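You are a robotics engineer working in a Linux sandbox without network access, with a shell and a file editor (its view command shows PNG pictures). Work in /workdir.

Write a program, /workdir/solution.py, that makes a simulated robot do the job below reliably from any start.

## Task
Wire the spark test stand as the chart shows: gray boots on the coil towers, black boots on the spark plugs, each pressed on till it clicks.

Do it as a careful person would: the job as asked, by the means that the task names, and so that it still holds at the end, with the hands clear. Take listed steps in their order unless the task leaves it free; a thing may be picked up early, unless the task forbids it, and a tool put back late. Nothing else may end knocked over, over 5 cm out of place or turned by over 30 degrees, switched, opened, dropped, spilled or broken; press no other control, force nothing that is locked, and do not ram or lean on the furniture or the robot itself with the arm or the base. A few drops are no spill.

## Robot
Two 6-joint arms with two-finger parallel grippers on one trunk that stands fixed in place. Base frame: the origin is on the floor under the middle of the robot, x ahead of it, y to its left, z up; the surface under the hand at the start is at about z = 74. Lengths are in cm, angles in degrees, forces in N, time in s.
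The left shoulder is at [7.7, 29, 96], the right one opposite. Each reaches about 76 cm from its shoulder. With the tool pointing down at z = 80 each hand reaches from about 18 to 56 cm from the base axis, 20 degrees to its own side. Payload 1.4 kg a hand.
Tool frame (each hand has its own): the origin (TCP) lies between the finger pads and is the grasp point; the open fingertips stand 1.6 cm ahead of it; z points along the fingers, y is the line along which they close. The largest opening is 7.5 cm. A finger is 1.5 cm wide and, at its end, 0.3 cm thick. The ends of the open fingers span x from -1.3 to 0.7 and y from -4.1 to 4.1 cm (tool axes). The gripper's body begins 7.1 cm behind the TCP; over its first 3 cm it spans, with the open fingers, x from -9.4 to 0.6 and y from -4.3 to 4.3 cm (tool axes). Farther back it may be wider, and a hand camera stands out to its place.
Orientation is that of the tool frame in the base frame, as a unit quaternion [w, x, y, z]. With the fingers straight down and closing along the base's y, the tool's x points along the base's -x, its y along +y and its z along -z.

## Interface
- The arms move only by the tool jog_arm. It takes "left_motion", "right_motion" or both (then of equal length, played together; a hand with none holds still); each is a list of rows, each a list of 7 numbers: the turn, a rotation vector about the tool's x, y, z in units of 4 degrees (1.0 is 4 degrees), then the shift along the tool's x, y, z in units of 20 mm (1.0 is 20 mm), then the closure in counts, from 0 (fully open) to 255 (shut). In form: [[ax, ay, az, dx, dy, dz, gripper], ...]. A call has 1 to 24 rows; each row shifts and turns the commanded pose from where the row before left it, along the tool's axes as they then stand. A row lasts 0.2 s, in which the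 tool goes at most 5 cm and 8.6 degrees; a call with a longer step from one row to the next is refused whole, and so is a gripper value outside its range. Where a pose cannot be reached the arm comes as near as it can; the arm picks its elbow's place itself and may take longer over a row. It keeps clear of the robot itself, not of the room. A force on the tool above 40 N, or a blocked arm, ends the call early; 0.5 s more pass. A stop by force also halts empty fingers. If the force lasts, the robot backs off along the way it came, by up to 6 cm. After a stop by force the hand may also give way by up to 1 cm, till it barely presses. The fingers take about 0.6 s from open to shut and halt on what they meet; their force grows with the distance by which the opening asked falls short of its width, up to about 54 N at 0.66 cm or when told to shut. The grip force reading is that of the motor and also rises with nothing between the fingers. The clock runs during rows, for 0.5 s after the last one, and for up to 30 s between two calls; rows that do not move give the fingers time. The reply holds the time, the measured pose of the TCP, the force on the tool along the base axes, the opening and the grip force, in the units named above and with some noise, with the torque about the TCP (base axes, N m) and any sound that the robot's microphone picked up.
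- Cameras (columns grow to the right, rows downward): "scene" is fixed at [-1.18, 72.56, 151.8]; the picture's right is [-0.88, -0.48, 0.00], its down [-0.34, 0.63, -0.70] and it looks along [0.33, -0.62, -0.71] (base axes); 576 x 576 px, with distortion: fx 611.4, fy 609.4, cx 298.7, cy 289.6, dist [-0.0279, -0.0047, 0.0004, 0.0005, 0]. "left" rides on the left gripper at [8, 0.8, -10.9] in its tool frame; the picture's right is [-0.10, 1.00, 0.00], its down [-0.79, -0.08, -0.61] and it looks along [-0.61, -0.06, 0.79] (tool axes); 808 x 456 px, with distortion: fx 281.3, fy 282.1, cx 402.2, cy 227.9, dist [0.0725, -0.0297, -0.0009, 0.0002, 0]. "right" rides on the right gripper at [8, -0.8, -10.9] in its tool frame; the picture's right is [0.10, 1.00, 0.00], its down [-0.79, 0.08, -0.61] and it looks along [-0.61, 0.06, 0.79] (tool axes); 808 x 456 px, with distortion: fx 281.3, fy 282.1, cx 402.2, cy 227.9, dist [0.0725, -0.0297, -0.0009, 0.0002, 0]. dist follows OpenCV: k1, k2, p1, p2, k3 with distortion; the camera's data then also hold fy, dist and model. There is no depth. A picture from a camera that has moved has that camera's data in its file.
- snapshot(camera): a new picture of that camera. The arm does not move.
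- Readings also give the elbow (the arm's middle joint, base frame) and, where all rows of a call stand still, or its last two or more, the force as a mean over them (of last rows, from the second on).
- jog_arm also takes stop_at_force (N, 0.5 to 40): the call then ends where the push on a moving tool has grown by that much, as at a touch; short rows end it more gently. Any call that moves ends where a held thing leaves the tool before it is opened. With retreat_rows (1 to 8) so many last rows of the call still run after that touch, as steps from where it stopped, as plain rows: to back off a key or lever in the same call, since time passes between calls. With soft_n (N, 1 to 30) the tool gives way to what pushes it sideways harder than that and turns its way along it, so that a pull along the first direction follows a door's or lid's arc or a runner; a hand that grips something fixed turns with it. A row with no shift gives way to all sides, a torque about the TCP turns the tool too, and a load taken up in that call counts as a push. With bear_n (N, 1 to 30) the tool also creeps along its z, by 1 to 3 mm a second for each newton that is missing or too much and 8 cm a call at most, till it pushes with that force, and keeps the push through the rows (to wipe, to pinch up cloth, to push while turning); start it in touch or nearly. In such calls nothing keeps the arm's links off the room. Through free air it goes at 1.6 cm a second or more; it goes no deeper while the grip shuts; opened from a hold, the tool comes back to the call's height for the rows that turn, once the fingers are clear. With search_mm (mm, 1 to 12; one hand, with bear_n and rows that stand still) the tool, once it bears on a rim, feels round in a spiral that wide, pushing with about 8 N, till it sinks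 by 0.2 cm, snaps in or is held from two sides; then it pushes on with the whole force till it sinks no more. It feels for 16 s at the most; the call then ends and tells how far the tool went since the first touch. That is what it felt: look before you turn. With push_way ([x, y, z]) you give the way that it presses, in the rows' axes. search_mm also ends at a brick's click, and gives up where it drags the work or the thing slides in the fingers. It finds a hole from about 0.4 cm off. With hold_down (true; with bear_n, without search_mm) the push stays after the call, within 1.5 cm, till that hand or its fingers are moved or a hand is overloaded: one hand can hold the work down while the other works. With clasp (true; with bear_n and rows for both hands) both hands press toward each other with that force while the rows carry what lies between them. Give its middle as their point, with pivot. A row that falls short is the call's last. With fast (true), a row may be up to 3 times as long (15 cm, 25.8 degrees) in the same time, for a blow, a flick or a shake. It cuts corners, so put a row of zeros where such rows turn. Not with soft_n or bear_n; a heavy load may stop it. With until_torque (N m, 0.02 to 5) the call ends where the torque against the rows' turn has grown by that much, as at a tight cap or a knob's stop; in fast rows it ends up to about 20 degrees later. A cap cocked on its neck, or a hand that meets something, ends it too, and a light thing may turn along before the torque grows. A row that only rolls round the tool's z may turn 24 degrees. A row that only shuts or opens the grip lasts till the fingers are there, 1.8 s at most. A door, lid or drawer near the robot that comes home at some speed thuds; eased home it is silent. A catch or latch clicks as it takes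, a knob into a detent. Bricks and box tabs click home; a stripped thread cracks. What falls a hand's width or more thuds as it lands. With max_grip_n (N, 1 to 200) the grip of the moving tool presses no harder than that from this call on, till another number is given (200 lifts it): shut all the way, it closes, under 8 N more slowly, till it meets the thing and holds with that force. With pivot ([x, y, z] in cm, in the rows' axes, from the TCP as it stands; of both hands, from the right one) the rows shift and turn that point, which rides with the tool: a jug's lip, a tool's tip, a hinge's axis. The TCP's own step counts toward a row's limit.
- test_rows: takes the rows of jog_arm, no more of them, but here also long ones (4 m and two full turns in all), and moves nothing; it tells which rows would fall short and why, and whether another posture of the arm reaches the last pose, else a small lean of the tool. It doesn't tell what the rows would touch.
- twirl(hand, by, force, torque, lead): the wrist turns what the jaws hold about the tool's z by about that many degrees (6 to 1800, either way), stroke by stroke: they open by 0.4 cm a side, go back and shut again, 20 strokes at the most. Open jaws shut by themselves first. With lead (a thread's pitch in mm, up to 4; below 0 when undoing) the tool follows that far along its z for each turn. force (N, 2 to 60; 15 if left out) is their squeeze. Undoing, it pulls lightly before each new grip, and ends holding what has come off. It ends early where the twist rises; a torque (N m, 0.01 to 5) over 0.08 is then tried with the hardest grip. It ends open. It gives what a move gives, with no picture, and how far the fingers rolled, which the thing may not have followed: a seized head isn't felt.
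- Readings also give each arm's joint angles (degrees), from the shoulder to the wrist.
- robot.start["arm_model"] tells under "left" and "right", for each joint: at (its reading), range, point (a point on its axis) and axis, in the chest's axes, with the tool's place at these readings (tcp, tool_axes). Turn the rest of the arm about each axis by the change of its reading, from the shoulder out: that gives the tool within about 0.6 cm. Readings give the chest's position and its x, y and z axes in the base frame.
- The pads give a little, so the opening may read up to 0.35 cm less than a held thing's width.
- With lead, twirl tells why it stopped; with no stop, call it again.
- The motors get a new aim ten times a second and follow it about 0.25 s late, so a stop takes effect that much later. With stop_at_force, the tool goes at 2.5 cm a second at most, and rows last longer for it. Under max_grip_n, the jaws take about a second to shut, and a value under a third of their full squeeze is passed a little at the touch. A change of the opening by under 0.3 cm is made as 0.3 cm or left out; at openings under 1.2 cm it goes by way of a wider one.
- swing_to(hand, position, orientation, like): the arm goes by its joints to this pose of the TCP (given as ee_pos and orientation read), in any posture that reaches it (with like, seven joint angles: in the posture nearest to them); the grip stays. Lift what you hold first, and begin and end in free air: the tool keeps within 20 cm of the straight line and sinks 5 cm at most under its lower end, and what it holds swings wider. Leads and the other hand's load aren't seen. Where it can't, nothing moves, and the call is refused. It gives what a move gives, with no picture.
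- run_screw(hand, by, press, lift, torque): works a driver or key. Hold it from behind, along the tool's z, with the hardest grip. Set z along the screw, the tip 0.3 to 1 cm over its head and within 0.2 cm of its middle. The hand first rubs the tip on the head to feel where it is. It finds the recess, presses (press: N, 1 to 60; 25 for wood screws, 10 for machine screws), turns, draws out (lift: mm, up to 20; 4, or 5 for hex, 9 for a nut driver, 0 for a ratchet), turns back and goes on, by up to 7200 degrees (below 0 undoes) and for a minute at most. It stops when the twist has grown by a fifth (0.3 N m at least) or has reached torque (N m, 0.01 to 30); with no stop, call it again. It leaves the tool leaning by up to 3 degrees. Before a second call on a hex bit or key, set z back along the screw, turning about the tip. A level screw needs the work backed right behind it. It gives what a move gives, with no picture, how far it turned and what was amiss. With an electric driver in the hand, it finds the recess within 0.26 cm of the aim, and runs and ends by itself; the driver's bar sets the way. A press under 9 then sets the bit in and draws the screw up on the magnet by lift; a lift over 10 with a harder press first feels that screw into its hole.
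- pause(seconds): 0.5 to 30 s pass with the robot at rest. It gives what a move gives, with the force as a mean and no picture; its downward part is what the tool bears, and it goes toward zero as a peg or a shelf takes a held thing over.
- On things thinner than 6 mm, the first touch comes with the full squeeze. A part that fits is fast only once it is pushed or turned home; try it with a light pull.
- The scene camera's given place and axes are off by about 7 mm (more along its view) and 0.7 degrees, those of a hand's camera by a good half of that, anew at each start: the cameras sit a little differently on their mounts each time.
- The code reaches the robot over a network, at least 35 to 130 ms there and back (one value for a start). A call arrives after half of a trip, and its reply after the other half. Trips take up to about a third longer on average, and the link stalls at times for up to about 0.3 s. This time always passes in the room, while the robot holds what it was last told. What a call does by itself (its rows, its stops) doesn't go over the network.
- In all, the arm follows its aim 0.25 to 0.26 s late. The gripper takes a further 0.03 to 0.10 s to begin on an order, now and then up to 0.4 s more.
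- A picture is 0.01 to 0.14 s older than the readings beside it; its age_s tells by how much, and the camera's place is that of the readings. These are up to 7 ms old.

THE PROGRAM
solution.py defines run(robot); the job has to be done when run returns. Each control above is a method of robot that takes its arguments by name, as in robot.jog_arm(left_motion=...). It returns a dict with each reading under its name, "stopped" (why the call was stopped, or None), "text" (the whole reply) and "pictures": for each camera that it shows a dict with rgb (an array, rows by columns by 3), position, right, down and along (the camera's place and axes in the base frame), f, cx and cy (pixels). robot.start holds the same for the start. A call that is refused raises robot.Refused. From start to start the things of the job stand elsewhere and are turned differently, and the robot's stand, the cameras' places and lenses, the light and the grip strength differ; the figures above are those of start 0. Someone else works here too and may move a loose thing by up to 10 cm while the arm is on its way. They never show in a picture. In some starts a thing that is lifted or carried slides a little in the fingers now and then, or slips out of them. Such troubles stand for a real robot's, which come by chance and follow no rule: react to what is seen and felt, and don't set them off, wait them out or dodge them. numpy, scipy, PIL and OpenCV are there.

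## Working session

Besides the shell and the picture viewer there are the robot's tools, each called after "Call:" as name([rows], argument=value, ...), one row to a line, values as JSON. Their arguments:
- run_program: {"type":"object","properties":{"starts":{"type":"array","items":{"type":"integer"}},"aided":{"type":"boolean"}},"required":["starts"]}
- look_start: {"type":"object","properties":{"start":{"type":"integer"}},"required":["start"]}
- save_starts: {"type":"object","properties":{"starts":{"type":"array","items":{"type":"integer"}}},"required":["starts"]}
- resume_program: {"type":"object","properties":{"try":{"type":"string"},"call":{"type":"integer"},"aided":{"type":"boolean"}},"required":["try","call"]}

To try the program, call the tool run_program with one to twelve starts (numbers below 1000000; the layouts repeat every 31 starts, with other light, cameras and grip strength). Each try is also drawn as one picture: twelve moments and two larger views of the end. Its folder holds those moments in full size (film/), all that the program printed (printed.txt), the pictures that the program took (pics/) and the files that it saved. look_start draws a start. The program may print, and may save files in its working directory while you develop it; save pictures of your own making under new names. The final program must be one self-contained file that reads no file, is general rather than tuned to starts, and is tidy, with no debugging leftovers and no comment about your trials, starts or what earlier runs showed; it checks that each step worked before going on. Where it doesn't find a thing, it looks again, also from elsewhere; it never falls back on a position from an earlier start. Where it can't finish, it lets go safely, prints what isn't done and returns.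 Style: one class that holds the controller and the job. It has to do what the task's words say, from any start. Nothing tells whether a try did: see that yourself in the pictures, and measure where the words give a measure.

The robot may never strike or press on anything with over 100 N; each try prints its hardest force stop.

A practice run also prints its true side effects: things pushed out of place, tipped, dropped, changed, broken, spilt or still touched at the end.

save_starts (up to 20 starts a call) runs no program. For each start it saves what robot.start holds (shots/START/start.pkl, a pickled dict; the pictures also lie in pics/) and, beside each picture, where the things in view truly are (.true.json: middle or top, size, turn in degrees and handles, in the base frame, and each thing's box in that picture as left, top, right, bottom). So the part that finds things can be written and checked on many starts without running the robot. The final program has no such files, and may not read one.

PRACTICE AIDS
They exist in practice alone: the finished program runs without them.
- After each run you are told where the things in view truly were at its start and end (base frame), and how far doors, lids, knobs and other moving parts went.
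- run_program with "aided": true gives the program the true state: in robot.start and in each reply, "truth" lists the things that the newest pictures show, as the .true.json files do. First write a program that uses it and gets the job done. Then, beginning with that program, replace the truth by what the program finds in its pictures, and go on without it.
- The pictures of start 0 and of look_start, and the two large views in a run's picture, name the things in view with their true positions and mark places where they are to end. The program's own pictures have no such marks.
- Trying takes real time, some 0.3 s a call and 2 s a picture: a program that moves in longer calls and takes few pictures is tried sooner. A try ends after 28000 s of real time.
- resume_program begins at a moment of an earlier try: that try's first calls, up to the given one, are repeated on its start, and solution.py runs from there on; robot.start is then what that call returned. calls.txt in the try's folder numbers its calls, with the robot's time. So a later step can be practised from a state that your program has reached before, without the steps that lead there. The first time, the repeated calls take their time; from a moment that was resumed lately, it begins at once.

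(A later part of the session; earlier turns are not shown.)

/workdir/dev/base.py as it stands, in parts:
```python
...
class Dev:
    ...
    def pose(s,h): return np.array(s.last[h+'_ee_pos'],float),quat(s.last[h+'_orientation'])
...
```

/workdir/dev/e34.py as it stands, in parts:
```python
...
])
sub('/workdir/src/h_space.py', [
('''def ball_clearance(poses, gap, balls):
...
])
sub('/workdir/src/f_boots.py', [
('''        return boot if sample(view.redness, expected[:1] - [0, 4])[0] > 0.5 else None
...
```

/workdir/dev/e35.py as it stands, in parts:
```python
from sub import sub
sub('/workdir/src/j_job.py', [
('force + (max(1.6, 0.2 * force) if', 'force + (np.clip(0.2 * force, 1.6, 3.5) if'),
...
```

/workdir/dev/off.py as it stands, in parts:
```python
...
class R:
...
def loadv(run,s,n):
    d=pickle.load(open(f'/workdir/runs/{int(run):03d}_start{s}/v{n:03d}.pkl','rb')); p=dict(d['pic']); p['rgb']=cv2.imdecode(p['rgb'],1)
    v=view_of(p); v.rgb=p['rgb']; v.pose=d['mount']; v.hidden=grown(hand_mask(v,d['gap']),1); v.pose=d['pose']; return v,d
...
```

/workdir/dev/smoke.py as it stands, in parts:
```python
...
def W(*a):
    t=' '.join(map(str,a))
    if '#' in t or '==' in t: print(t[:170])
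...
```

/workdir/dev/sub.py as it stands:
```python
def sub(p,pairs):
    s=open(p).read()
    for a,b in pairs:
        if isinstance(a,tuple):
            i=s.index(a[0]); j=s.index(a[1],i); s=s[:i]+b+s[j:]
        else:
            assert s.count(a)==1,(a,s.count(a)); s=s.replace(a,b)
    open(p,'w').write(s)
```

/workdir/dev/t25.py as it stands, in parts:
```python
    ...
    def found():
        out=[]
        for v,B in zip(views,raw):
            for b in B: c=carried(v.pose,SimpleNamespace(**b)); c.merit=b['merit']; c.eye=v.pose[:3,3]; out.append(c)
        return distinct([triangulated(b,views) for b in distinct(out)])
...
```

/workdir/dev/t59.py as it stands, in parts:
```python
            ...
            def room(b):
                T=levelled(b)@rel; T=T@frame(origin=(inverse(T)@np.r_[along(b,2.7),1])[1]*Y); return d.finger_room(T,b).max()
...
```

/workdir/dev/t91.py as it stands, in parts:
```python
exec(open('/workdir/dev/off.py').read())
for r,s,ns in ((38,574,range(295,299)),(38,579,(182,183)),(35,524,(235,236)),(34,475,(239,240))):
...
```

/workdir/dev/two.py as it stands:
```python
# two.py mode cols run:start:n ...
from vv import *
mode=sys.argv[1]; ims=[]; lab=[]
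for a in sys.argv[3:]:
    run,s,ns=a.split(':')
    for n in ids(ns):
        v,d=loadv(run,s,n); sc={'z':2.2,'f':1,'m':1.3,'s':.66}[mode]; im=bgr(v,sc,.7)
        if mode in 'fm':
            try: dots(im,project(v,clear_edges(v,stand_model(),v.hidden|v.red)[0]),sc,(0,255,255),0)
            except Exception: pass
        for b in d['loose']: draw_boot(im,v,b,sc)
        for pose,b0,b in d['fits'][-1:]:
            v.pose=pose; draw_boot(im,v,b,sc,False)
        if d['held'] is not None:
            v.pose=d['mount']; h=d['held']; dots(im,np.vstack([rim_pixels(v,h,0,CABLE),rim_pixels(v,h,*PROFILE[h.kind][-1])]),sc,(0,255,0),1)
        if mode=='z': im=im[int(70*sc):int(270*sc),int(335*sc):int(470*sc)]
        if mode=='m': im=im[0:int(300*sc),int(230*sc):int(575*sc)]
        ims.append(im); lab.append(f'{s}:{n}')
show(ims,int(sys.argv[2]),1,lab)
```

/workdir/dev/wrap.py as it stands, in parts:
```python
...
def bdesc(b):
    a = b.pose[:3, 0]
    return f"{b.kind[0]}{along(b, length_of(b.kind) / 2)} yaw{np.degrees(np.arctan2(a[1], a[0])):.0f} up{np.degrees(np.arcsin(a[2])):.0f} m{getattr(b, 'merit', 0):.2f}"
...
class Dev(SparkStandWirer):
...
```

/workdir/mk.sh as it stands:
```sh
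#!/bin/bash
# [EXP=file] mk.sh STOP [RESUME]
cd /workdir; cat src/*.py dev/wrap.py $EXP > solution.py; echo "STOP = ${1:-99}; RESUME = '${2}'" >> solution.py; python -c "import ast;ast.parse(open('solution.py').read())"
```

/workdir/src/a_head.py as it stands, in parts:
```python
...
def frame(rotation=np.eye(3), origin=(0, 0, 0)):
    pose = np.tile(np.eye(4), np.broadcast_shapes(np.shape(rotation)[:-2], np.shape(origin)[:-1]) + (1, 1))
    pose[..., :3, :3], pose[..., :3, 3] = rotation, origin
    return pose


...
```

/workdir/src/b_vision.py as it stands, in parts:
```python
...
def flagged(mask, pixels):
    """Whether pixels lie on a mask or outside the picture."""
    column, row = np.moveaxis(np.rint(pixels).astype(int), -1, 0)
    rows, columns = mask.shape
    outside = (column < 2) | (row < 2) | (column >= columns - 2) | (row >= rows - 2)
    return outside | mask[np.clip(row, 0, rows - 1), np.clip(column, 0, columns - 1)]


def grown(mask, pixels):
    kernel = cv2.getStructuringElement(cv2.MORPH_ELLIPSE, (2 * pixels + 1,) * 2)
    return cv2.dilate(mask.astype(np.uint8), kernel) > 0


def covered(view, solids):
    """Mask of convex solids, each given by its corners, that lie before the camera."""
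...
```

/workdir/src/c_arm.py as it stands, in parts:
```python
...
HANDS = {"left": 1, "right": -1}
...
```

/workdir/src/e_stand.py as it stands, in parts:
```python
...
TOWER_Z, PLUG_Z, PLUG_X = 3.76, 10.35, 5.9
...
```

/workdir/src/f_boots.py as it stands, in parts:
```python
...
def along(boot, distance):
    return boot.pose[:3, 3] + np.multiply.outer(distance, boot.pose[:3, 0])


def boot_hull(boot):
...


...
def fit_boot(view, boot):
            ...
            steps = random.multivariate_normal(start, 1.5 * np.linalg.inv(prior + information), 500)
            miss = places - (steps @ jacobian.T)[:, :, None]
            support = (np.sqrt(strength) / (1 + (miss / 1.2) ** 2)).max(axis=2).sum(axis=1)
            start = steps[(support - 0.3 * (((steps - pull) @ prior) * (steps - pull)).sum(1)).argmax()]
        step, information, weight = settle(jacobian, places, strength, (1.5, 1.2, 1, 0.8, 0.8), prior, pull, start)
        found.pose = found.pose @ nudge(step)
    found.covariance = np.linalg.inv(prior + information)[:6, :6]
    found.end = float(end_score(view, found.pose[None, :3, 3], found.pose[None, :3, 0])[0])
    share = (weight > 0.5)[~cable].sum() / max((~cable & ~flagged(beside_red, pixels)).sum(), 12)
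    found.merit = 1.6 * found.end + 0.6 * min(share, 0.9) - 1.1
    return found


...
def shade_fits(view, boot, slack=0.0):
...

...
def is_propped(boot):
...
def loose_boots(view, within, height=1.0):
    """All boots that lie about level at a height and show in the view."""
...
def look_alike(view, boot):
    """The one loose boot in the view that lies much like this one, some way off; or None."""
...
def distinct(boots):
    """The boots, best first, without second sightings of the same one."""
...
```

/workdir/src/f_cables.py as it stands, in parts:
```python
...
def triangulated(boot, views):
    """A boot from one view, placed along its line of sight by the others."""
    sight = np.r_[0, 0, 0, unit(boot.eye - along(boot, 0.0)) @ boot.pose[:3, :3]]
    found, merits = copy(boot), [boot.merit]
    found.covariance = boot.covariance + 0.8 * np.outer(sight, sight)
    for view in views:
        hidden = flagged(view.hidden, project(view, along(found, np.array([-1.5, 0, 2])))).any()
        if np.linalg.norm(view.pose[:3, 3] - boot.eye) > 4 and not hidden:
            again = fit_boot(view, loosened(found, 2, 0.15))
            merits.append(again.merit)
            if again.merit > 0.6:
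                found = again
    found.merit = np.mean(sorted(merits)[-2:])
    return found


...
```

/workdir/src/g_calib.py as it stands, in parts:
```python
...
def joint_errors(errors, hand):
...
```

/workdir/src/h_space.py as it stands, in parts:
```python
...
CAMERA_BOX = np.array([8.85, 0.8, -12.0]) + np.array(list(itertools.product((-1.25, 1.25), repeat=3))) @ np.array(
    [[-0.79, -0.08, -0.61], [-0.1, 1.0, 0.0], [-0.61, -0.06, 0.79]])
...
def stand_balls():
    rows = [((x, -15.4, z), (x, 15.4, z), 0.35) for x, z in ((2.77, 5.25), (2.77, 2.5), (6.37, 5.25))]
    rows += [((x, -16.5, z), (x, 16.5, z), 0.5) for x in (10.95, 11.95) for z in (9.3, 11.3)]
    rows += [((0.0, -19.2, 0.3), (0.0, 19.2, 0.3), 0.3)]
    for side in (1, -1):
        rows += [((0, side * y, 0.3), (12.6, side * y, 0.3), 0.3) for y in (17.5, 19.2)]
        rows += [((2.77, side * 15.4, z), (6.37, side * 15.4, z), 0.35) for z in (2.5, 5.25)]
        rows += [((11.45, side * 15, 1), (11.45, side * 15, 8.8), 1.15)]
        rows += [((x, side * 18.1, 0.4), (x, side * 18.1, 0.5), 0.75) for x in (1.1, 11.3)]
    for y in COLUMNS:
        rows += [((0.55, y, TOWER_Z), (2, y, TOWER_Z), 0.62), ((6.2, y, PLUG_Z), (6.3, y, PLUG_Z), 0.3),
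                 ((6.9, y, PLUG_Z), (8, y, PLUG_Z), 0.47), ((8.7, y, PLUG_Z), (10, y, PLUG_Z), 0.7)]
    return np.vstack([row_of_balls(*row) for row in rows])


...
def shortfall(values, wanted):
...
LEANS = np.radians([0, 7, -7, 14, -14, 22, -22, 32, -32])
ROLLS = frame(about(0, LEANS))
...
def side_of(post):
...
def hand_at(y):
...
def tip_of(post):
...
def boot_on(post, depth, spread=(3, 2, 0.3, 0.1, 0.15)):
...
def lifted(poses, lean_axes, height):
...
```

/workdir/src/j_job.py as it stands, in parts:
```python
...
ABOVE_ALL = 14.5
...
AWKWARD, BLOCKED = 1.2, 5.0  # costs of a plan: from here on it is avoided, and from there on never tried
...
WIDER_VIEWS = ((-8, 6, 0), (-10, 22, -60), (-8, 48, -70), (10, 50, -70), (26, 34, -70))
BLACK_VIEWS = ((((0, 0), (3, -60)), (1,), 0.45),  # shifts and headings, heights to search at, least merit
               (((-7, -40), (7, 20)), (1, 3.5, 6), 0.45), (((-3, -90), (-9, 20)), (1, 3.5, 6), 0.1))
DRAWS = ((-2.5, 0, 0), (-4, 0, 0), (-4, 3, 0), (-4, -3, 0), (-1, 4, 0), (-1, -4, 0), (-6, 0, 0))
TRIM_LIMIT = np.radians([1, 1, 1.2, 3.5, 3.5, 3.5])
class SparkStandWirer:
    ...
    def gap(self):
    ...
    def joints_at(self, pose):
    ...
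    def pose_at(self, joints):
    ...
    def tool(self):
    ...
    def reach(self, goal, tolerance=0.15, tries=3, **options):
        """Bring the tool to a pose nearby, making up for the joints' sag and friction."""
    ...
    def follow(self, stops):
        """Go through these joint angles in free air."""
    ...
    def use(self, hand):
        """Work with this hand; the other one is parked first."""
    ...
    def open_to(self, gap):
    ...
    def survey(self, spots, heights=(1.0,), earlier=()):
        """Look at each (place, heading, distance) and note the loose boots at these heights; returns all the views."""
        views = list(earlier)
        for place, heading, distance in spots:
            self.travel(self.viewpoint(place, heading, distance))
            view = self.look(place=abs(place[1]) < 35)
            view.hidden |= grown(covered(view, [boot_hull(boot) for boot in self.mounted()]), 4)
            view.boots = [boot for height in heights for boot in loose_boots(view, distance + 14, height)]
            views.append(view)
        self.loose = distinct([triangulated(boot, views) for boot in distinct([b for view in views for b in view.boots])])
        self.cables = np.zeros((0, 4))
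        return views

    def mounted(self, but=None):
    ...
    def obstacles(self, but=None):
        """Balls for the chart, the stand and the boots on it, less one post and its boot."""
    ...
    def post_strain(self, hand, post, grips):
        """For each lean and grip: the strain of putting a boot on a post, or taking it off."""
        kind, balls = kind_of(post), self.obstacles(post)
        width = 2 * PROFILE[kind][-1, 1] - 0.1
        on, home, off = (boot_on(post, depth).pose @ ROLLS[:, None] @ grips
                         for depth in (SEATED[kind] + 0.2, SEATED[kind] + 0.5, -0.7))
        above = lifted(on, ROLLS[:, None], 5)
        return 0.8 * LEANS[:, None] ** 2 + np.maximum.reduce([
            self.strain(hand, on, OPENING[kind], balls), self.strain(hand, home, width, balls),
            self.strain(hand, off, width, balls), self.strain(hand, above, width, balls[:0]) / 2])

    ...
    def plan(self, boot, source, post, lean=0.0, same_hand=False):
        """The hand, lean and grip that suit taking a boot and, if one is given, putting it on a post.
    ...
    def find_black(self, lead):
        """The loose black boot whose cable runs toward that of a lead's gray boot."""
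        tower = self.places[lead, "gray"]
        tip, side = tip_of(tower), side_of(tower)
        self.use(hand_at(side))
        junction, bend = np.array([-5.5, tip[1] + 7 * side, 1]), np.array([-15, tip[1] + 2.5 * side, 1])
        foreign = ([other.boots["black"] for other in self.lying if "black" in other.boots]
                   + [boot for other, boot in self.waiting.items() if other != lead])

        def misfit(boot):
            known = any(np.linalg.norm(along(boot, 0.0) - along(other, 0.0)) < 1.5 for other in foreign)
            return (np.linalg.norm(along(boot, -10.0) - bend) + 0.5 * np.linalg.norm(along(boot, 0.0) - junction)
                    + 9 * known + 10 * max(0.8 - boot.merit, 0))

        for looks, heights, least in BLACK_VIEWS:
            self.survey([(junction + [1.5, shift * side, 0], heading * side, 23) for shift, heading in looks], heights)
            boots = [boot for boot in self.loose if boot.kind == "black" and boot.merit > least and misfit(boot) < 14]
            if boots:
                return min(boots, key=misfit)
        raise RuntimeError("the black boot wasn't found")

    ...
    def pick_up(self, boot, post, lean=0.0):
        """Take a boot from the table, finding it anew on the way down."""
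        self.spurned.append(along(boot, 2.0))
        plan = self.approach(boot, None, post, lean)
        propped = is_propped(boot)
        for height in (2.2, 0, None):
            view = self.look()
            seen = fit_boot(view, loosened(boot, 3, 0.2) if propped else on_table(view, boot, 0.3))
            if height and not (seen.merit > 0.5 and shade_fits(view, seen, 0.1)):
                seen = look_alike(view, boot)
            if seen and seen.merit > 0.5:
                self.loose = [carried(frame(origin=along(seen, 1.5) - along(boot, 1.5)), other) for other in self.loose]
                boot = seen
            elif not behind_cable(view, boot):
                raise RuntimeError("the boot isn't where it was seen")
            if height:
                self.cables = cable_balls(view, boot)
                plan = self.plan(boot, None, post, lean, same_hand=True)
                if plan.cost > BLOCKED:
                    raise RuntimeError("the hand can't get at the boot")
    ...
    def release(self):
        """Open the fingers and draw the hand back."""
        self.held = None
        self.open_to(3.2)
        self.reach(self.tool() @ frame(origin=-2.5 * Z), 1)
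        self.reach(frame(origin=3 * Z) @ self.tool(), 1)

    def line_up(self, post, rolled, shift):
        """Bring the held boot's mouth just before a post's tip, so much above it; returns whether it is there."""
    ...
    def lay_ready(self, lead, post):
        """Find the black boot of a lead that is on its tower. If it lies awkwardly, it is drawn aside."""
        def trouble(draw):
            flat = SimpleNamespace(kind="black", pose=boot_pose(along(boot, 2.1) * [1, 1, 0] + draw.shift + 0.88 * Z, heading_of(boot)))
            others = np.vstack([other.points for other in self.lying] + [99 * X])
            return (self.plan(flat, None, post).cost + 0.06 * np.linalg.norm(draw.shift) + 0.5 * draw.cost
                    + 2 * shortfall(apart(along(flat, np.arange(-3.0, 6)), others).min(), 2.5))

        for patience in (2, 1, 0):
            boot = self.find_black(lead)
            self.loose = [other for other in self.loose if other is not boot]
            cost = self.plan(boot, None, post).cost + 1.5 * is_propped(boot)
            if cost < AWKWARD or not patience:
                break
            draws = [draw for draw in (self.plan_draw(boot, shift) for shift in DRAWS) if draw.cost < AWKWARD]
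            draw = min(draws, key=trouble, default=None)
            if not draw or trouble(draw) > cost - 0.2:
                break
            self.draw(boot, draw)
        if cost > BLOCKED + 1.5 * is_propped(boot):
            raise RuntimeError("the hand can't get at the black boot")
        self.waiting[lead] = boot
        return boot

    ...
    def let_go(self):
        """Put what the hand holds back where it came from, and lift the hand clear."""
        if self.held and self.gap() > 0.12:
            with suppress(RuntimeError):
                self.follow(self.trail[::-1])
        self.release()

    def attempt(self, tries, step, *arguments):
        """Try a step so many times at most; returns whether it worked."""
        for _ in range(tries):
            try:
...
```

```bash
cd /workdir; cat > /tmp/e1.py <<'EOF'
import sys; sys.path.insert(0,'/workdir/dev')
from sub import sub
sub('/workdir/src/f_boots.py',[
("""    share = (weight > 0.5)[~cable].sum() / max((~cable & ~flagged(beside_red, pixels)).sum(), 12)
    found.merit = 1.6 * found.end + 0.6 * min(share, 0.9) - 1.1
    return found
""","""    found.outline = (weight > 0.5)[~cable].sum() / max((~cable & ~flagged(beside_red, pixels)).sum(), 12)
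    found.merit = 1.6 * found.end + 0.6 * min(found.outline, 0.9) - 1.1
    return found


def shows(boot):
    \"\"\"Whether a fitted boot is there. A clear outline will do where other cables pass by its end.\"\"\"
    return boot.merit > 0.5 or (boot.outline > 0.6 and boot.end > 0.4)
""")])
sub('/workdir/src/f_cables.py',[
("""    found.merit = np.mean(sorted(merits)[-2:])
""","""    found.merit, found.confirmed = np.mean(sorted(merits)[-2:]), max(merits[1:], default=0) > 0.6
""")])
sub('/workdir/src/h_space.py',[
("""    rows += [((x, -16.5, z), (x, 16.5, z), 0.5) for x in (10.95, 11.95) for z in (9.3, 11.3)]
""","""    rows += [((x, -16.5, z), (x, 16.5, z), radius) for x, radius in ((10.95, 0.5), (11.95, 0.85)) for z in (9.3, 11.3)]
""")])
sub('/workdir/src/j_job.py',[
("""BLACK_VIEWS = ((((0, 0), (3, -60)), (1,), 0.45),  # shifts and headings, heights to search at, least merit
               (((-7, -40), (7, 20)), (1, 3.5, 6), 0.45), (((-3, -90), (-9, 20)), (1, 3.5, 6), 0.1))
""","""BLACK_VIEWS = ((((0, 0), (3, -60)), (1,), 0.7),  # shifts and headings, heights to search at, least merit
               (((-7, -40), (6, 20), (-13, 0)), (1, 3.5, 6), 0.6), (((-3, -90), (-9, 20), (0, 0)), (1, 3.5, 6), 0.1))
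"""),
("""            view.hidden |= grown(covered(view, [boot_hull(boot) for boot in self.mounted()]), 4)
""","""            above = [boot_hull(boot) for boot in self.mounted() if boot.pose[2, 3] > max(heights)]
            view.hidden |= grown(covered(view, above), 4)
"""),
("""        above = lifted(on, ROLLS[:, None], 5)
        return 0.8 * LEANS[:, None] ** 2 + np.maximum.reduce([
""","""        above, camera = lifted(on, ROLLS[:, None], 5), on[..., 2, :] @ np.r_[CAMERA_BOX.mean(axis=0), 1]
        return 0.8 * LEANS[:, None] ** 2 + 5 * np.minimum(shortfall(camera - 6, 5), 0.7) + np.maximum.reduce([
"""),
('''        """For each lean and grip: the strain of putting a boot on a post, or taking it off."""
''','''        """For each lean and grip: the strain of putting a boot on a post, or taking it off.

        The camera has to stay above the loops of the leads.
        """
'''),
("""        def misfit(boot):
            known = any(np.linalg.norm(along(boot, 0.0) - along(other, 0.0)) < 1.5 for other in foreign)
            return (np.linalg.norm(along(boot, -10.0) - bend) + 0.5 * np.linalg.norm(along(boot, 0.0) - junction)
                    + 9 * known + 10 * max(0.8 - boot.merit, 0))

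        for looks, heights, least in BLACK_VIEWS:
            self.survey([(junction + [1.5, shift * side, 0], heading * side, 23) for shift, heading in looks], heights)
            boots = [boot for boot in self.loose if boot.kind == "black" and boot.merit > least and misfit(boot) < 14]
            if boots:
                return min(boots, key=misfit)
""","""        def merit(boot):
            return boot.merit - 0.25 * (not boot.confirmed)

        def misfit(boot):
            known = any(np.linalg.norm((along(boot, 0.0) - along(other, 0.0))[:2]) < 1.5 for other in foreign)
            return (np.linalg.norm((along(boot, np.array([-10, 0])) - [bend, junction])[:, :2], axis=1) @ [1, 0.5]
                    + 9 * known + 10 * max(0.8 - merit(boot), 0))

        for looks, heights, least in BLACK_VIEWS:
            self.survey([(junction + [1.5, shift * side, np.mean(heights) - 1], heading * side, 23)
                         for shift, heading in looks], heights)
            self.loose = [boot for boot in self.loose if merit(boot) > min(least, 0.45)]
            boots = [boot for boot in self.loose if boot.kind == "black" and merit(boot) > least and misfit(boot) < 14]
            if boots:
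                return min(boots, key=misfit)
"""),
("""            if height and not (seen.merit > 0.5 and shade_fits(view, seen, 0.1)):
                seen = look_alike(view, boot)
            if seen and seen.merit > 0.5:
""","""            if height and not (shows(seen) and shade_fits(view, seen, 0.1)):
                seen = look_alike(view, boot)
            if seen and shows(seen):
"""),
("""        if self.held and self.gap() > 0.12:
            with suppress(RuntimeError):
                self.follow(self.trail[::-1])
        self.release()
""","""        if self.held and self.gap() > 0.12:
            origin = self.pose_at(self.trail[0])
            self.spurned.append(origin[:3, 3])
            for joints in [*self.trail[:0:-1], self.joints_at(frame(origin=Z) @ origin)]:
                with suppress(RuntimeError):
                    self.follow([joints])
        self.release()
"""),
("""        self.open_to(3.2)
        self.reach(self.tool() @ frame(origin=-2.5 * Z), 1)
        self.reach(frame(origin=3 * Z) @ self.tool(), 1)
""","""        self.open_to(3.2)
        if self.tool()[2, 3] < ABOVE_ALL - 1:
            self.reach(self.tool() @ frame(origin=-2.5 * Z), 1)
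            self.reach(frame(origin=3 * Z) @ self.tool(), 1)
"""),
])
EOF
python /tmp/e1.py; ./mk.sh 99; cd dev; cat > t93.py <<'EOF'
exec(open('/workdir/dev/off.py').read())
def test(r,s,ns,post,heights=(1,3.5,6)):
    views=[]; t=time.time()
    for n in ns:
        v,d=loadv(r,s,n)
        M=[boot_on(p,x) for p,x in d['depths'].items()]
        v.hidden|=grown(covered(v,[boot_hull(b) for b in M if b.pose[2,3]>max(heights)]),4)
        v.boots=[b for h in heights for b in loose_boots(v,37,h)]; views.append(v)
        print('  view',n,'; '.join(bdesc(b) for b in v.boots if b.kind=='black'))
    L=distinct([triangulated(b,views) for b in distinct([b for v in views for b in v.boots])])
    D=Dev(R()); D.errors=d['errors']; D.hand=d['hand']; D.depths=d['depths']; D.loose=[b for b in L if b.merit-.25*(not b.confirmed)>.45]; D.offset={h:joint_errors(D.errors,h).copy() for h in HANDS}
    print(r,s,'cpu',time.time()-t,'gray:','; '.join(bdesc(b) for b in D.loose if b.kind=='gray'))
    for b in L:
        if b.kind=='black':
            print('    ',bdesc(b),b.confirmed)
            if b.merit>.6 and b.confirmed: D.plan(b,None,post)
test(38,574,(295,297,298),'7')
test(38,574,(297,298,299),'7')
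test(38,579,(181,182,183),'3')
test(35,524,(234,235,236),'3')
EOF
python t93.py
```

```text
  view 295 b[ -3.32 -23.94   0.82] yaw-30 up-1 m0.98; b[ -4.44 -22.81   3.1 ] yaw-30 up-4 m0.84; b[0.16 1.38 3.23] yaw-19 up-4 m0.65; b[-3.05 -2.48  5.67] yaw-73 up-2 m0.80; b[-1.74 -4.53  6.17] yaw-25 up3 m0.77; b[ -5.58 -21.38   5.83] yaw-26 up-3 m0.76; b[-4.07 -4.15  5.99] yaw65 up1 m0.61
  view 297 b[9.54 7.38 0.77] yaw-64 up-4 m0.60; b[-3.71 20.15  3.16] yaw32 up-4 m0.91; b[ 3.73 -7.08  3.52] yaw-4 up2 m0.69; b[-4.25 16.32  5.69] yaw33 up-4 m0.90; b[ 2.35 -7.43  5.85] yaw-0 up-1 m0.77
  view 298 b[ -3.33 -24.05   0.82] yaw-30 up-1 m1.04; b[ -3.89 -23.49   3.21] yaw-30 up-2 m0.98; b[ 3.94 -6.07  3.33] yaw-10 up-2 m0.84; b[ -4.37 -22.82   5.88] yaw-26 up1 m0.82; b[ 2.43 -7.19  5.82] yaw-2 up-2 m0.77; b[ -1.6  -11.88   5.94] yaw147 up0 m0.61
38 574 cpu 49.67276954650879 gray: g[-0.22 10.28  3.57] yaw-1 up-0 m1.04; g[ -0.43 -14.01   3.83] yaw1 up-1 m1.04; g[-0.38 -9.98  3.77] yaw-1 up-2 m1.04; g[-0.61 -2.65  4.55] yaw-4 up4 m1.04; g[-0.21 -1.72  3.42] yaw-1 up1 m1.03; g[ 1.53 13.86  0.72] yaw3 up-7 m1.00; g[-0.29  2.17  3.62] yaw0 up-0 m0.97; g[-0.99  1.13  4.8 ] yaw-2 up2 m0.97; g[1.53 8.97 1.13] yaw1 up2 m0.96; g[-2.07  7.7   5.93] yaw15 up-2 m0.94; g[-0.3  13.6   3.75] yaw-11 up5 m0.90; g[0.32 2.38 2.83] yaw-15 up3 m0.85; g[-2.01  3.99  5.91] yaw10 up-2 m0.85; g[-0.34  6.97  3.57] yaw16 up1 m0.72; g[-1.86 -3.62  3.62] yaw69 up-1 m0.70; g[-2.25 -9.2   4.6 ] yaw-74 up1 m0.62
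     b[ -3.3  -23.96   0.79] yaw-30 up-1 m1.01 True
    plan b[ -3.3  -23.96   0.79] yaw-30 up-1 m1.01 -> right cost 0.14 grip [3.01 0.   0.98] y-0 l0 p5 cpu 0.5
     b[-3.71 20.15  3.16] yaw32 up-4 m0.91 False
     b[-4.25 16.32  5.69] yaw33 up-4 m0.90 False
     b[ 2.1  -7.47  6.28] yaw-1 up-4 m0.77 True
    plan b[ 2.1  -7.47  6.28] yaw-1 up-4 m0.77 -> right cost 0.48 grip [1.77 0.   0.8 ] y-0 l0 p27 cpu 0.6
     b[-4.07 -4.15  5.99] yaw65 up1 m0.49 False
     b[9.54 7.38 0.77] yaw-64 up-4 m0.45 False
     b[ -1.6  -11.88   5.94] yaw147 up0 m0.36 False
     b[ -5.58 -21.38   5.83] yaw-26 up-3 m0.15 False
  view 297 b[9.54 7.38 0.77] yaw-64 up-4 m0.60; b[-3.71 20.15  3.16] yaw32 up-4 m0.91; b[ 3.73 -7.08  3.52] yaw-4 up2 m0.69; b[-4.25 16.32  5.69] yaw33 up-4 m0.90; b[ 2.35 -7.43  5.85] yaw-0 up-1 m0.77
  view 298 b[ -3.33 -24.05   0.82] yaw-30 up-1 m1.04; b[ -3.89 -23.49   3.21] yaw-30 up-2 m0.98; b[ 3.94 -6.07  3.33] yaw-10 up-2 m0.84; b[ -4.37 -22.82   5.88] yaw-26 up1 m0.82; b[ 2.43 -7.19  5.82] yaw-2 up-2 m0.77; b[ -1.6  -11.88   5.94] yaw147 up0 m0.61
  view 299 b[ -3.36 -24.08   0.85] yaw-30 up-1 m1.04; b[ 8.66 -4.02  0.73] yaw-38 up-2 m0.62; b[ -4.65 -23.46   3.11] yaw-29 up-4 m0.95; b[ 3.83 -1.96  3.42] yaw60 up-1 m0.64; b[ -2.41 -19.13   3.49] yaw-92 up1 m0.63; b[  9.92 -14.33   3.47] yaw-50 up-0 m0.61; b[ 2.75 -7.18  6.07] yaw-4 up1 m0.80; b[ -5.89 -22.65   5.79] yaw-25 up-0 m0.69
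38 574 cpu 42.91804575920105 gray: g[ -0.58 -10.11   3.91] yaw-1 up-2 m1.04; g[-0.27  2.19  3.57] yaw-0 up0 m1.04; g[-1.28 -0.24  5.96] yaw-0 up-0 m1.04; g[-0.38 -1.91  3.69] yaw-1 up-0 m1.03; g[-0.69 -2.75  4.68] yaw-3 up2 m1.03; g[0.78 4.19 1.17] yaw-13 up2 m0.92; g[  0.59 -14.54   1.23] yaw-1 up3 m0.78; g[ -1.2  -13.65   5.95] yaw1 up-1 m0.72; g[-2.21 -4.11  5.13] yaw64 up2 m0.66
     b[ -3.36 -24.08   0.86] yaw-29 up-1 m1.04 True
    plan b[ -3.36 -24.08   0.86] yaw-29 up-1 m1.04 -> right cost 1.64 grip [3.01 0.   0.98] y-0 l0 p5 cpu 0.4
     b[ -4.01 -23.76   1.85] yaw-29 up-5 m0.93 True
    plan b[ -4.01 -23.76   1.85] yaw-29 up-5 m0.93 -> right cost 1.52 grip [2.99 0.   0.66] y-0 l0 p9 cpu 0.4
     b[-3.71 20.15  3.16] yaw32 up-4 m0.91 False
     b[-4.25 16.32  5.69] yaw33 up-4 m0.90 False
     b[ 2.22 -7.79  6.28] yaw-8 up-3 m0.84 True
    plan b[ 2.22 -7.79  6.28] yaw-8 up-3 m0.84 -> right cost 0.70 grip [1.84 0.   0.85] y-0 l0 p22 cpu 0.6
     b[ 3.83 -1.96  3.42] yaw60 up-1 m0.42 False
     b[ -5.89 -22.65   5.79] yaw-25 up-0 m0.38 False
     b[ -1.6  -11.88   5.94] yaw147 up0 m0.36 False
     b[  9.92 -14.33   3.47] yaw-50 up-0 m0.08 False
     b[ -2.41 -19.13   3.49] yaw-92 up1 m-0.03 False
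     b[ 8.66 -4.02  0.73] yaw-38 up-2 m-0.28 False
     b[9.54 7.38 0.77] yaw-64 up-4 m-0.29 False
  view 181 b[ 1.32 10.54  0.51] yaw-34 up-8 m0.74; b[2.15 9.47 0.91] yaw17 up1 m0.66; b[-0.05 -3.44  3.6 ] yaw-63 up4 m0.63; b[-1.49 11.1   5.82] yaw9 up-1 m0.71
  view 182 b[0.18 9.46 0.83] yaw-37 up-1 m0.82; b[1.3  9.11 0.98] yaw20 up1 m0.68; b[-0.8  10.69  3.57] yaw-34 up4 m0.87; b[-4.59 -7.82  3.55] yaw-74 up3 m0.70; b[-1.83 11.81  5.98] yaw-34 up3 m0.79; b[-0.86 11.44  5.77] yaw9 up-2 m0.75
  view 183 
38 579 cpu 31.74105978012085 gray: g[-0.41  5.93  3.69] yaw1 up0 m1.04; g[-1.2   6.77  4.87] yaw3 up3 m1.04; g[-0.28  1.88  3.58] yaw2 up-1 m1.02; g[-0.44 14.02  3.81] yaw-0 up-1 m1.01; g[0.49 0.92 2.57] yaw4 up0 m0.89; g[-1.07  3.01  4.78] yaw3 up2 m0.87; g[0.05 5.93 2.24] yaw26 up-1 m0.84
     b[-0.93 10.81  3.8 ] yaw-40 up0 m0.78 True
    plan b[-0.93 10.81  3.8 ] yaw-40 up0 m0.78 -> left cost 5.98 grip [2.74 0.32 0.79] y-0 l-22 p22 cpu 0.7
     b[-0.3  10.35  4.22] yaw7 up-2 m0.72 True
    plan b[-0.3  10.35  4.22] yaw7 up-2 m0.72 -> left cost 2.81 grip [2.41 0.23 0.36] y-0 l-32 p38 cpu 0.7
     b[ 0.7  10.23  2.95] yaw17 up2 m0.70 True
    plan b[ 0.7  10.23  2.95] yaw17 up2 m0.70 -> left cost 3.45 grip [2.36 0.04 0.35] y0 l-7 p45 cpu 0.7
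     b[-4.59 -7.82  3.55] yaw-74 up3 m0.70 False
     b[-1.52 11.43  5.23] yaw-33 up5 m0.69 True
    plan b[-1.52 11.43  5.23] yaw-33 up5 m0.69 -> left cost 2.39 grip [2.35 0.23 0.93] y-0 l-14 p9 cpu 0.7
     b[ 1.32 10.54  0.51] yaw-34 up-8 m0.65 False
     b[-0.05 -3.44  3.6 ] yaw-63 up4 m0.31 False
  view 234 b[-0.28  9.94  0.8 ] yaw-38 up-2 m0.74; b[-1.31 11.05  3.51] yaw-35 up3 m0.74; b[-2.38 12.08  5.77] yaw-33 up-0 m0.82
  view 235 b[-0.35  9.98  1.09] yaw-36 up4 m0.76; b[11.2  -0.49  0.94] yaw-74 up1 m0.66; b[-1.31 11.06  3.36] yaw-35 up0 m0.81; b[-2.31 12.17  5.98] yaw-34 up3 m0.77; b[-0.9  11.48  5.83] yaw8 up-0 m0.66
  view 236 
35 524 cpu 42.60791754722595 gray: g[-0.43 14.05  3.71] yaw-1 up1 m1.04; g[-0.35 -2.11  3.67] yaw-1 up-0 m1.04; g[-0.31 -6.13  3.56] yaw-1 up-1 m1.02; g[-1.23  0.22  5.28] yaw-0 up-2 m1.00; g[-1.28 14.52  5.32] yaw-1 up1 m1.00; g[ 0.11 13.73  2.8 ] yaw1 up6 m0.99; g[-1.39 -2.85  5.83] yaw-2 up-3 m0.98; g[-0.36  5.93  3.67] yaw1 up0 m0.97; g[ 0.79 -4.75  1.61] yaw2 up5 m0.94; g[ 0.79 -9.41  1.14] yaw2 up-2 m0.93; g[ -0.27 -10.05   3.38] yaw12 up-3 m0.90; g[0.45 4.46 2.12] yaw0 up2 m0.89; g[-1.56 -5.26  5.92] yaw9 up-2 m0.83; g[-1.38  6.74  5.29] yaw-15 up-6 m0.81; g[5.34 3.39 3.56] yaw-71 up-6 m0.69; g[-0.71  2.65  6.06] yaw-84 up-2 m0.63
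     b[-2.22 12.06  5.66] yaw-34 up1 m0.80 True
    plan b[-2.22 12.06  5.66] yaw-34 up1 m0.80 -> left cost 0.80 grip [ 2.52 -0.11  0.89] y-0 l7 p17 cpu 0.8
     b[-1.58 11.29  4.03] yaw-35 up1 m0.79 True
    plan b[-1.58 11.29  4.03] yaw-35 up1 m0.79 -> left cost 7.36 grip [1.92 0.11 0.89] y-0 l-7 p17 cpu 0.9
     b[-0.48 10.12  1.52] yaw-37 up4 m0.78 True
    plan b[-0.48 10.12  1.52] yaw-37 up4 m0.78 -> left cost 16.28 grip [2.07 0.1  0.79] y-0 l-7 p27 cpu 0.9
     b[-0.9  11.48  5.83] yaw8 up-0 m0.61 False
     b[11.2  -0.49  0.94] yaw-74 up1 m-0.04 False
```

```bash
cd /workdir; cat > /tmp/e2.py <<'EOF'
import sys; sys.path.insert(0,'/workdir/dev')
from sub import sub
sub('/workdir/src/j_job.py',[
("""            above = [boot_hull(boot) for boot in self.mounted() if boot.pose[2, 3] > max(heights)]
            view.hidden |= grown(covered(view, above), 4)
""","""            hulls = [boot_hull(boot)[:None if boot.pose[2, 3] > max(heights) else 10] for boot in self.mounted()]
            view.hidden |= grown(covered(view, hulls), 4)  # of boots that others may lie on, only the cable's end
"""),
("""            cost = self.plan(boot, None, post).cost + 1.5 * is_propped(boot)
""","""            unsteady = 1.5 * (is_propped(boot) and boot.pose[2, 3] < TOWER_Z + 1)
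            cost = self.plan(boot, None, post).cost + unsteady
"""),
("""        if cost > BLOCKED + 1.5 * is_propped(boot):
""","""        if cost > BLOCKED + unsteady:
"""),
])
EOF
python /tmp/e2.py; ./mk.sh 99; cd dev; sed -i 's/v.hidden|=grown(covered(v,\[boot_hull(b) for b in M if b.pose\[2,3\]>max(heights)\]),4)/v.hidden|=grown(covered(v,[boot_hull(b)[:None if b.pose[2,3]>max(heights) else 10] for b in M]),4)/' t93.py; python t93.py | grep -v "^  view" | cut -c1-250; ls /workdir/runs | grep "477\|105\|start12$\|start43$"
```

```text
38 574 cpu 53.44867777824402 gray: g[-2.35  4.    5.96] yaw71 up-1 m0.74
     b[ -3.3  -23.96   0.79] yaw-30 up-1 m1.01 True
    plan b[ -3.3  -23.96   0.79] yaw-30 up-1 m1.01 -> right cost 0.14 grip [3.01 0.   0.98] y-0 l0 p5 cpu 0.6
     b[-3.71 20.15  3.16] yaw32 up-4 m0.91 False
     b[-4.25 16.32  5.69] yaw33 up-4 m0.90 False
     b[ 2.1  -7.47  6.28] yaw-1 up-4 m0.77 True
    plan b[ 2.1  -7.47  6.28] yaw-1 up-4 m0.77 -> right cost 0.48 grip [1.77 0.   0.8 ] y-0 l0 p27 cpu 0.7
     b[9.54 7.38 0.77] yaw-64 up-4 m0.45 False
     b[ -1.6  -11.88   5.94] yaw147 up0 m0.36 False
     b[-3.95 15.37  6.08] yaw71 up3 m0.36 False
     b[ -5.58 -21.38   5.83] yaw-26 up-3 m0.15 False
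     b[0.2  9.31 0.88] yaw76 up1 m-0.26 False
38 574 cpu 42.865159034729004 gray: 
     b[ -3.36 -24.08   0.86] yaw-29 up-1 m1.04 True
    plan b[ -3.36 -24.08   0.86] yaw-29 up-1 m1.04 -> right cost 1.64 grip [3.01 0.   0.98] y-0 l0 p5 cpu 0.4
     b[ -4.01 -23.76   1.85] yaw-29 up-5 m0.93 True
    plan b[ -4.01 -23.76   1.85] yaw-29 up-5 m0.93 -> right cost 1.52 grip [2.99 0.   0.66] y-0 l0 p9 cpu 0.4
     b[-3.71 20.15  3.16] yaw32 up-4 m0.91 False
     b[-4.25 16.32  5.69] yaw33 up-4 m0.90 False
     b[ 2.22 -7.79  6.28] yaw-8 up-3 m0.84 True
    plan b[ 2.22 -7.79  6.28] yaw-8 up-3 m0.84 -> right cost 0.69 grip [1.84 0.   0.85] y-0 l0 p22 cpu 0.6
     b[-3.95 15.37  6.08] yaw71 up3 m0.60 False
     b[ 3.83 -1.96  3.42] yaw60 up-1 m0.42 False
     b[ -1.6  -11.88   5.94] yaw147 up0 m0.39 False
     b[ -5.89 -22.65   5.79] yaw-25 up-0 m0.38 False
     b[  9.92 -14.33   3.47] yaw-50 up-0 m0.08 False
     b[ -2.41 -19.13   3.49] yaw-92 up1 m-0.05 False
     b[ 8.66 -4.02  0.73] yaw-38 up-2 m-0.28 False
     b[9.54 7.38 0.77] yaw-64 up-4 m-0.29 False
38 579 cpu 21.171603441238403 gray: 
     b[-0.93 10.81  3.8 ] yaw-40 up0 m0.78 True
    plan b[-0.93 10.81  3.8 ] yaw-40 up0 m0.78 -> left cost 5.98 grip [2.74 0.32 0.79] y-0 l-22 p22 cpu 0.5
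     b[-4.59 -7.82  3.55] yaw-74 up3 m0.70 False
     b[-1.52 11.42  5.22] yaw-33 up5 m0.69 True
    plan b[-1.52 11.42  5.22] yaw-33 up5 m0.69 -> left cost 1.96 grip [2.88 0.   0.93] y-0 l0 p13 cpu 0.6
     b[-0.05 -3.44  3.6 ] yaw-63 up4 m0.35 False
35 524 cpu 44.4330415725708 gray: g[5.34 3.39 3.56] yaw-71 up-6 m0.69; g[-0.71  2.65  6.06] yaw-84 up-2 m0.63
     b[-2.22 12.06  5.66] yaw-34 up1 m0.80 True
    plan b[-2.22 12.06  5.66] yaw-34 up1 m0.80 -> left cost 0.32 grip [ 2.22 -0.11  0.89] y-0 l7 p17 cpu 0.8
     b[-1.58 11.29  4.03] yaw-35 up1 m0.79 True
    plan b[-1.58 11.29  4.03] yaw-35 up1 m0.79 -> left cost 7.36 grip [1.92 0.11 0.89] y-0 l-7 p17 cpu 0.8
     b[-0.48 10.12  1.52] yaw-37 up4 m0.78 True
    plan b[-0.48 10.12  1.52] yaw-37 up4 m0.78 -> left cost 16.28 grip [2.07 0.1  0.79] y-0 l-7 p27 cpu 0.8
     b[ 0.36 -3.07  0.67] yaw-88 up-4 m-0.02 False
     b[11.2  -0.49  0.94] yaw-74 up1 m-0.04 False
019_start12
022_start12
023_start12
026_start43
029_start105
034_start477
```

```bash
cd /workdir; cat > /tmp/e3.py <<'EOF'
import sys; sys.path.insert(0,'/workdir/dev')
from sub import sub
sub('/workdir/src/j_job.py',[
("""            return (np.linalg.norm((along(boot, np.array([-10, 0])) - [bend, junction])[:, :2], axis=1) @ [1, 0.5]
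                    + 9 * known + 10 * max(0.8 - merit(boot), 0))
""","""            room = np.linalg.norm(along(boot, np.arange(2.0, 5.1))[:, None] - balls[:, :3], axis=2) - balls[:, 3]
            return (np.linalg.norm((along(boot, np.array([-10, 0])) - [bend, junction])[:, :2], axis=1) @ [1, 0.5]
                    + 12 * known + 10 * (0.8 - merit(boot)) + 4 * max(0.5 - room.min(), 0))
"""),
("""        tower = self.places[lead, "gray"]
        tip, side = tip_of(tower), side_of(tower)
        self.use(hand_at(side))
""","""        tip, side, balls = tip_of(lead), side_of(lead), self.obstacles()
        self.use(hand_at(side))
"""),
])
EOF
python /tmp/e3.py; ./mk.sh 99; grep -n "== op\|#\|!!" runs/034_start477/log.txt | grep -v "out of reach\|snap" | cut -c1-160 | sed -n 1,200p | awk '/C->C/{f=1} f' | head -50; ls runs/034_start477 runs/034_start477/film | grep -v "^v[0-9]\|^ck\|^leads"
```

```text
748:== op 13 C->C c595 t858 real 1539
762:    # LEAD look 127 g[-6.24 13.6   0.87] yaw-117 up2 m1.02 wing 1 ends 2 others 2
807:== op 14 C->3 c642 t936 real 1689
813:    # BLACK look 135 b[-4.91 14.5   0.95] yaw38 up-1 m0.81
852:== op 15 B->B c680 t986 real 1789
864:    # LEAD look 145 g[-0.4  25.19  0.78] yaw-93 up0 m1.04 wing 1 ends 2 others 1
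908:== op 16 B->2 c724 t1052 real 1957
914:    # BLACK look 153 b[-3.06 17.32  0.82] yaw19 up-1 m1.04
958:== op 17 A->A c766 t1107 real 2082
969:    # LEAD look 163 g[21.73 14.46  0.33] yaw-130 up6 m1.04 wing 1 ends 2 others 0
971:    # PINCHPLAN cost 0.88 [30.48 26.01  1.8 ] y24 l0 p36
973:    # PINCH look 164
992:    # LEAD look 168 g[13.66 33.06  0.88] yaw-122 up1 m1.04 wing 1 ends 2 others 0
994:    # PINCHPLAN cost 0.72 [22.49 44.54  1.82] y28 l0 p24
996:    # PINCH look 169
1015:    # LEAD look 173 g[10.97 38.56  0.91] yaw-125 up0 m1.04 wing 1 ends 2 others 0
1017:    # PINCHPLAN cost 0.76 [20.41 49.45  1.82] y27 l0 p24
1019:    # PINCH look 174
1038:    # LEAD look 178 g[ 8.41 38.8   0.94] yaw-121 up1 m1.04 wing 1 ends 2 others 0
1040:    # PINCHPLAN cost 0.65 [15.45 49.84  1.77] y54 l0 p12
1042:    # PINCH look 179
1061:    # LEAD look 183 g[ 7.73 38.68  0.93] yaw-124 up0 m1.04 wing 1 ends 2 others 0
1063:    # PINCHPLAN cost 0.69 [17.74 51.36  1.82] y11 l0 p24
1065:    # PINCH look 184
1084:    # LEAD look 188 g[ 8.34 41.31  1.01] yaw-149 up-1 m1.02 wing -1 ends 2 others 0
1086:    # PINCHPLAN cost 0.88 [19.47 43.77  1.82] y19 l0 p24
1088:    # PINCH look 189
1092:      !! call 891 stopped in row 3 (left hand): the force on the tool changed by as much as was asked; the commanded pose now lies on the row's line, as fa
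1094:    # NOTE c893 look 189 the fingers missed the cable
1097:== op 18 A->A c896 t1345 real 2484
1098:      !! swing 898
1109:    # LEAD look 193 g[ 8.52 42.61  0.89] yaw-151 up-1 m1.04 wing -1 ends 2 others 0
1110:    # PINCHPLAN cost 0.92 [21.06 45.54  1.82] y8 l0 p24
1118:      !! call 910 stopped in row 3 (left hand): the force on the tool changed by as much as was asked; the commanded pose now lies on the row's line, as fa
1121:    # NOTE c911 look 196 the fingers didn't get down beside the boot
1124:== op 19 A->A c913 t1376 real 2537
1125:      !! swing 915
1136:    # LEAD look 200 g[ 8.4  43.05  0.99] yaw-151 up0 m1.04 wing 1 ends 2 others 0
1138:    # PINCHPLAN cost 0.79 [19.72 49.78  1.82] y30 l0 p24
1140:    # PINCH look 201
1158:    # LEAD look 205 b[-0.06 27.55  0.58] yaw-118 up-2 m0.97 wing False ends 1 others 0
1159:    # PINCHPLAN cost 0.12 [ 3.34 39.47  2.4 ] y53 l0 p-0
1160:    # PINCH look 206
1163:      !! call 948 None ['the left forearm leant on something, up to 6 N']
1164:      !! call 949 None ['the left forearm leant on something, up to 4 N']
1165:      !! call 950 None ['the left forearm leant on something, up to 5 N']
1167:      !! call 951 None ['the left forearm leant on something, up to 5 N']
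1183:    # LEAD look 210 g[-0.91 33.52  1.05] yaw-125 up1 m0.98 wing 1 ends 2 others 0
1185:    # PINCHPLAN cost 0.16 [ 6.63 44.76  2.44] y40 l0 p-0
1187:    # PINCH look 211
runs/034_start477:
calls.txt
film
film.png
log.txt
pics
printed.txt
solution.py

runs/034_start477/film:
00_0s.png
01_50s.png
02_105s.png
03_177s.png
04_288s.png
05_450s.png
06_690s.png
07_857s.png
08_1061s.png
09_1310s.png
10_1613s.png
11_1956s.png
```

```bash
cd /workdir/dev; python two.py f 2 34:477:160,161,162,164,166,167
```

```text
(no output)
```

View /workdir/dev/z.png

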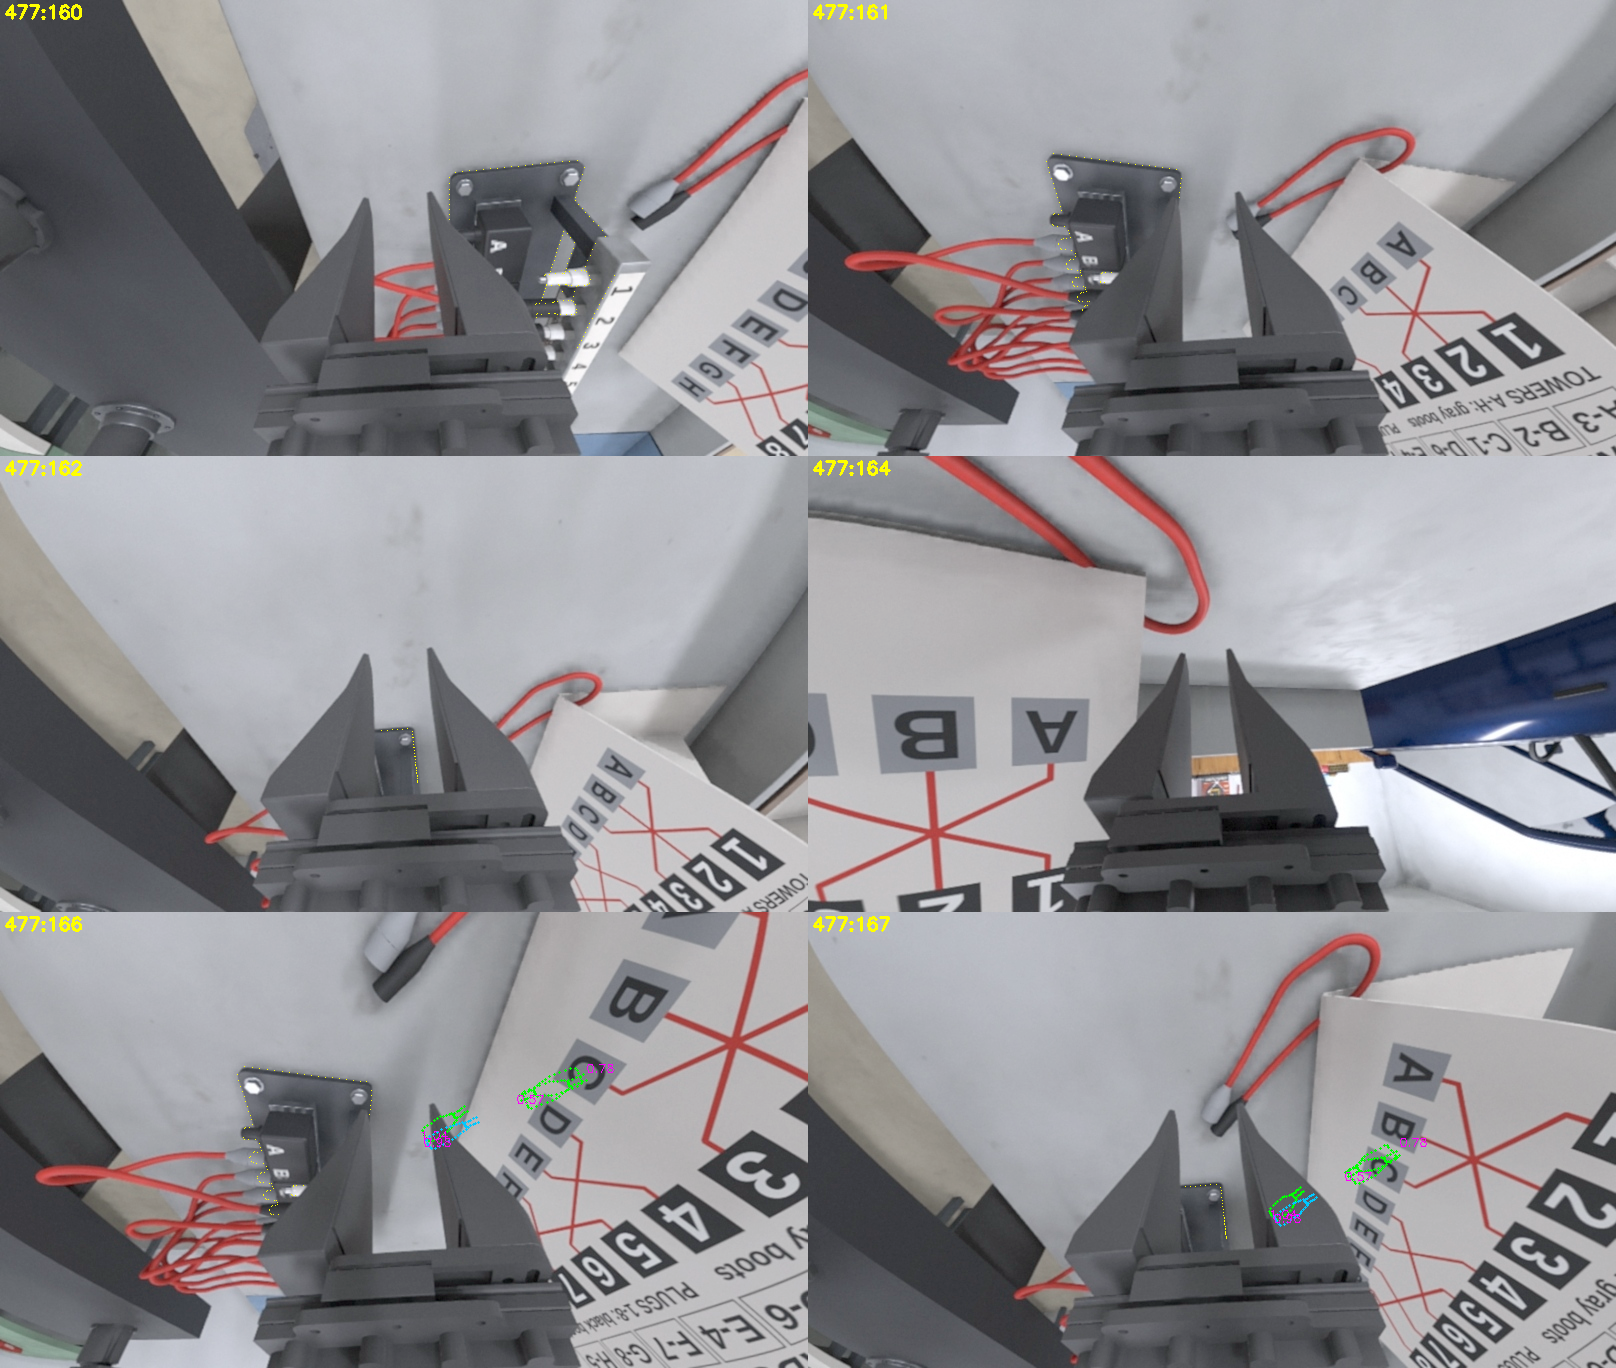

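```bash
cd /workdir; cat > dev/e39.py <<'EOF'
DROPS = {600: '2', 602: '1', 603: '3', 606: '8', 607: '7', 608: '6'}
_put = Dev.put
def put(s, post, home):
    start = int(os.getcwd().split('start')[-1])
    if DROPS.get(start) == post and not getattr(s, 'dropped', 0) and s.tool()[2, 3] > 9 and s.tool()[0, 3] > 1.5:
        s.dropped = 1; T = s.tool()
        s.follow([s.joints_at(frame(origin=3 * Z) @ T), s.joints_at(frame(origin=[-0.5, 0.8 * (tip_of(post)[1] - T[1, 3]), 3]) @ T)])
        s.open_to(3); s.open_to(0); W('    # DROPPED')
        raise RuntimeError('dropped on purpose')
    return _put(s, post, home)
Dev.put = put
EOF
EXP=dev/e39.py ./mk.sh 99; python dev/smoke.py 23 12 8 31 2>&1 | tail -5; mkdir -p old; cp -r src old/src_v39; python -c "print([(s,s%31) for s in (589,610,605,600,602,603,606,607,608,613,615,618)])"
```

```text
                   ~~~~~~^^^^^^^^^^^
  File "<string>", line 2197, in move
  File "<string>", line 1981, in move
  File "<string>", line 2214, in put
ValueError: invalid literal for int() with base 10: '/tmp/mock'
[(589, 0), (610, 21), (605, 16), (600, 11), (602, 13), (603, 14), (606, 17), (607, 18), (608, 19), (613, 24), (615, 26), (618, 29)]
```

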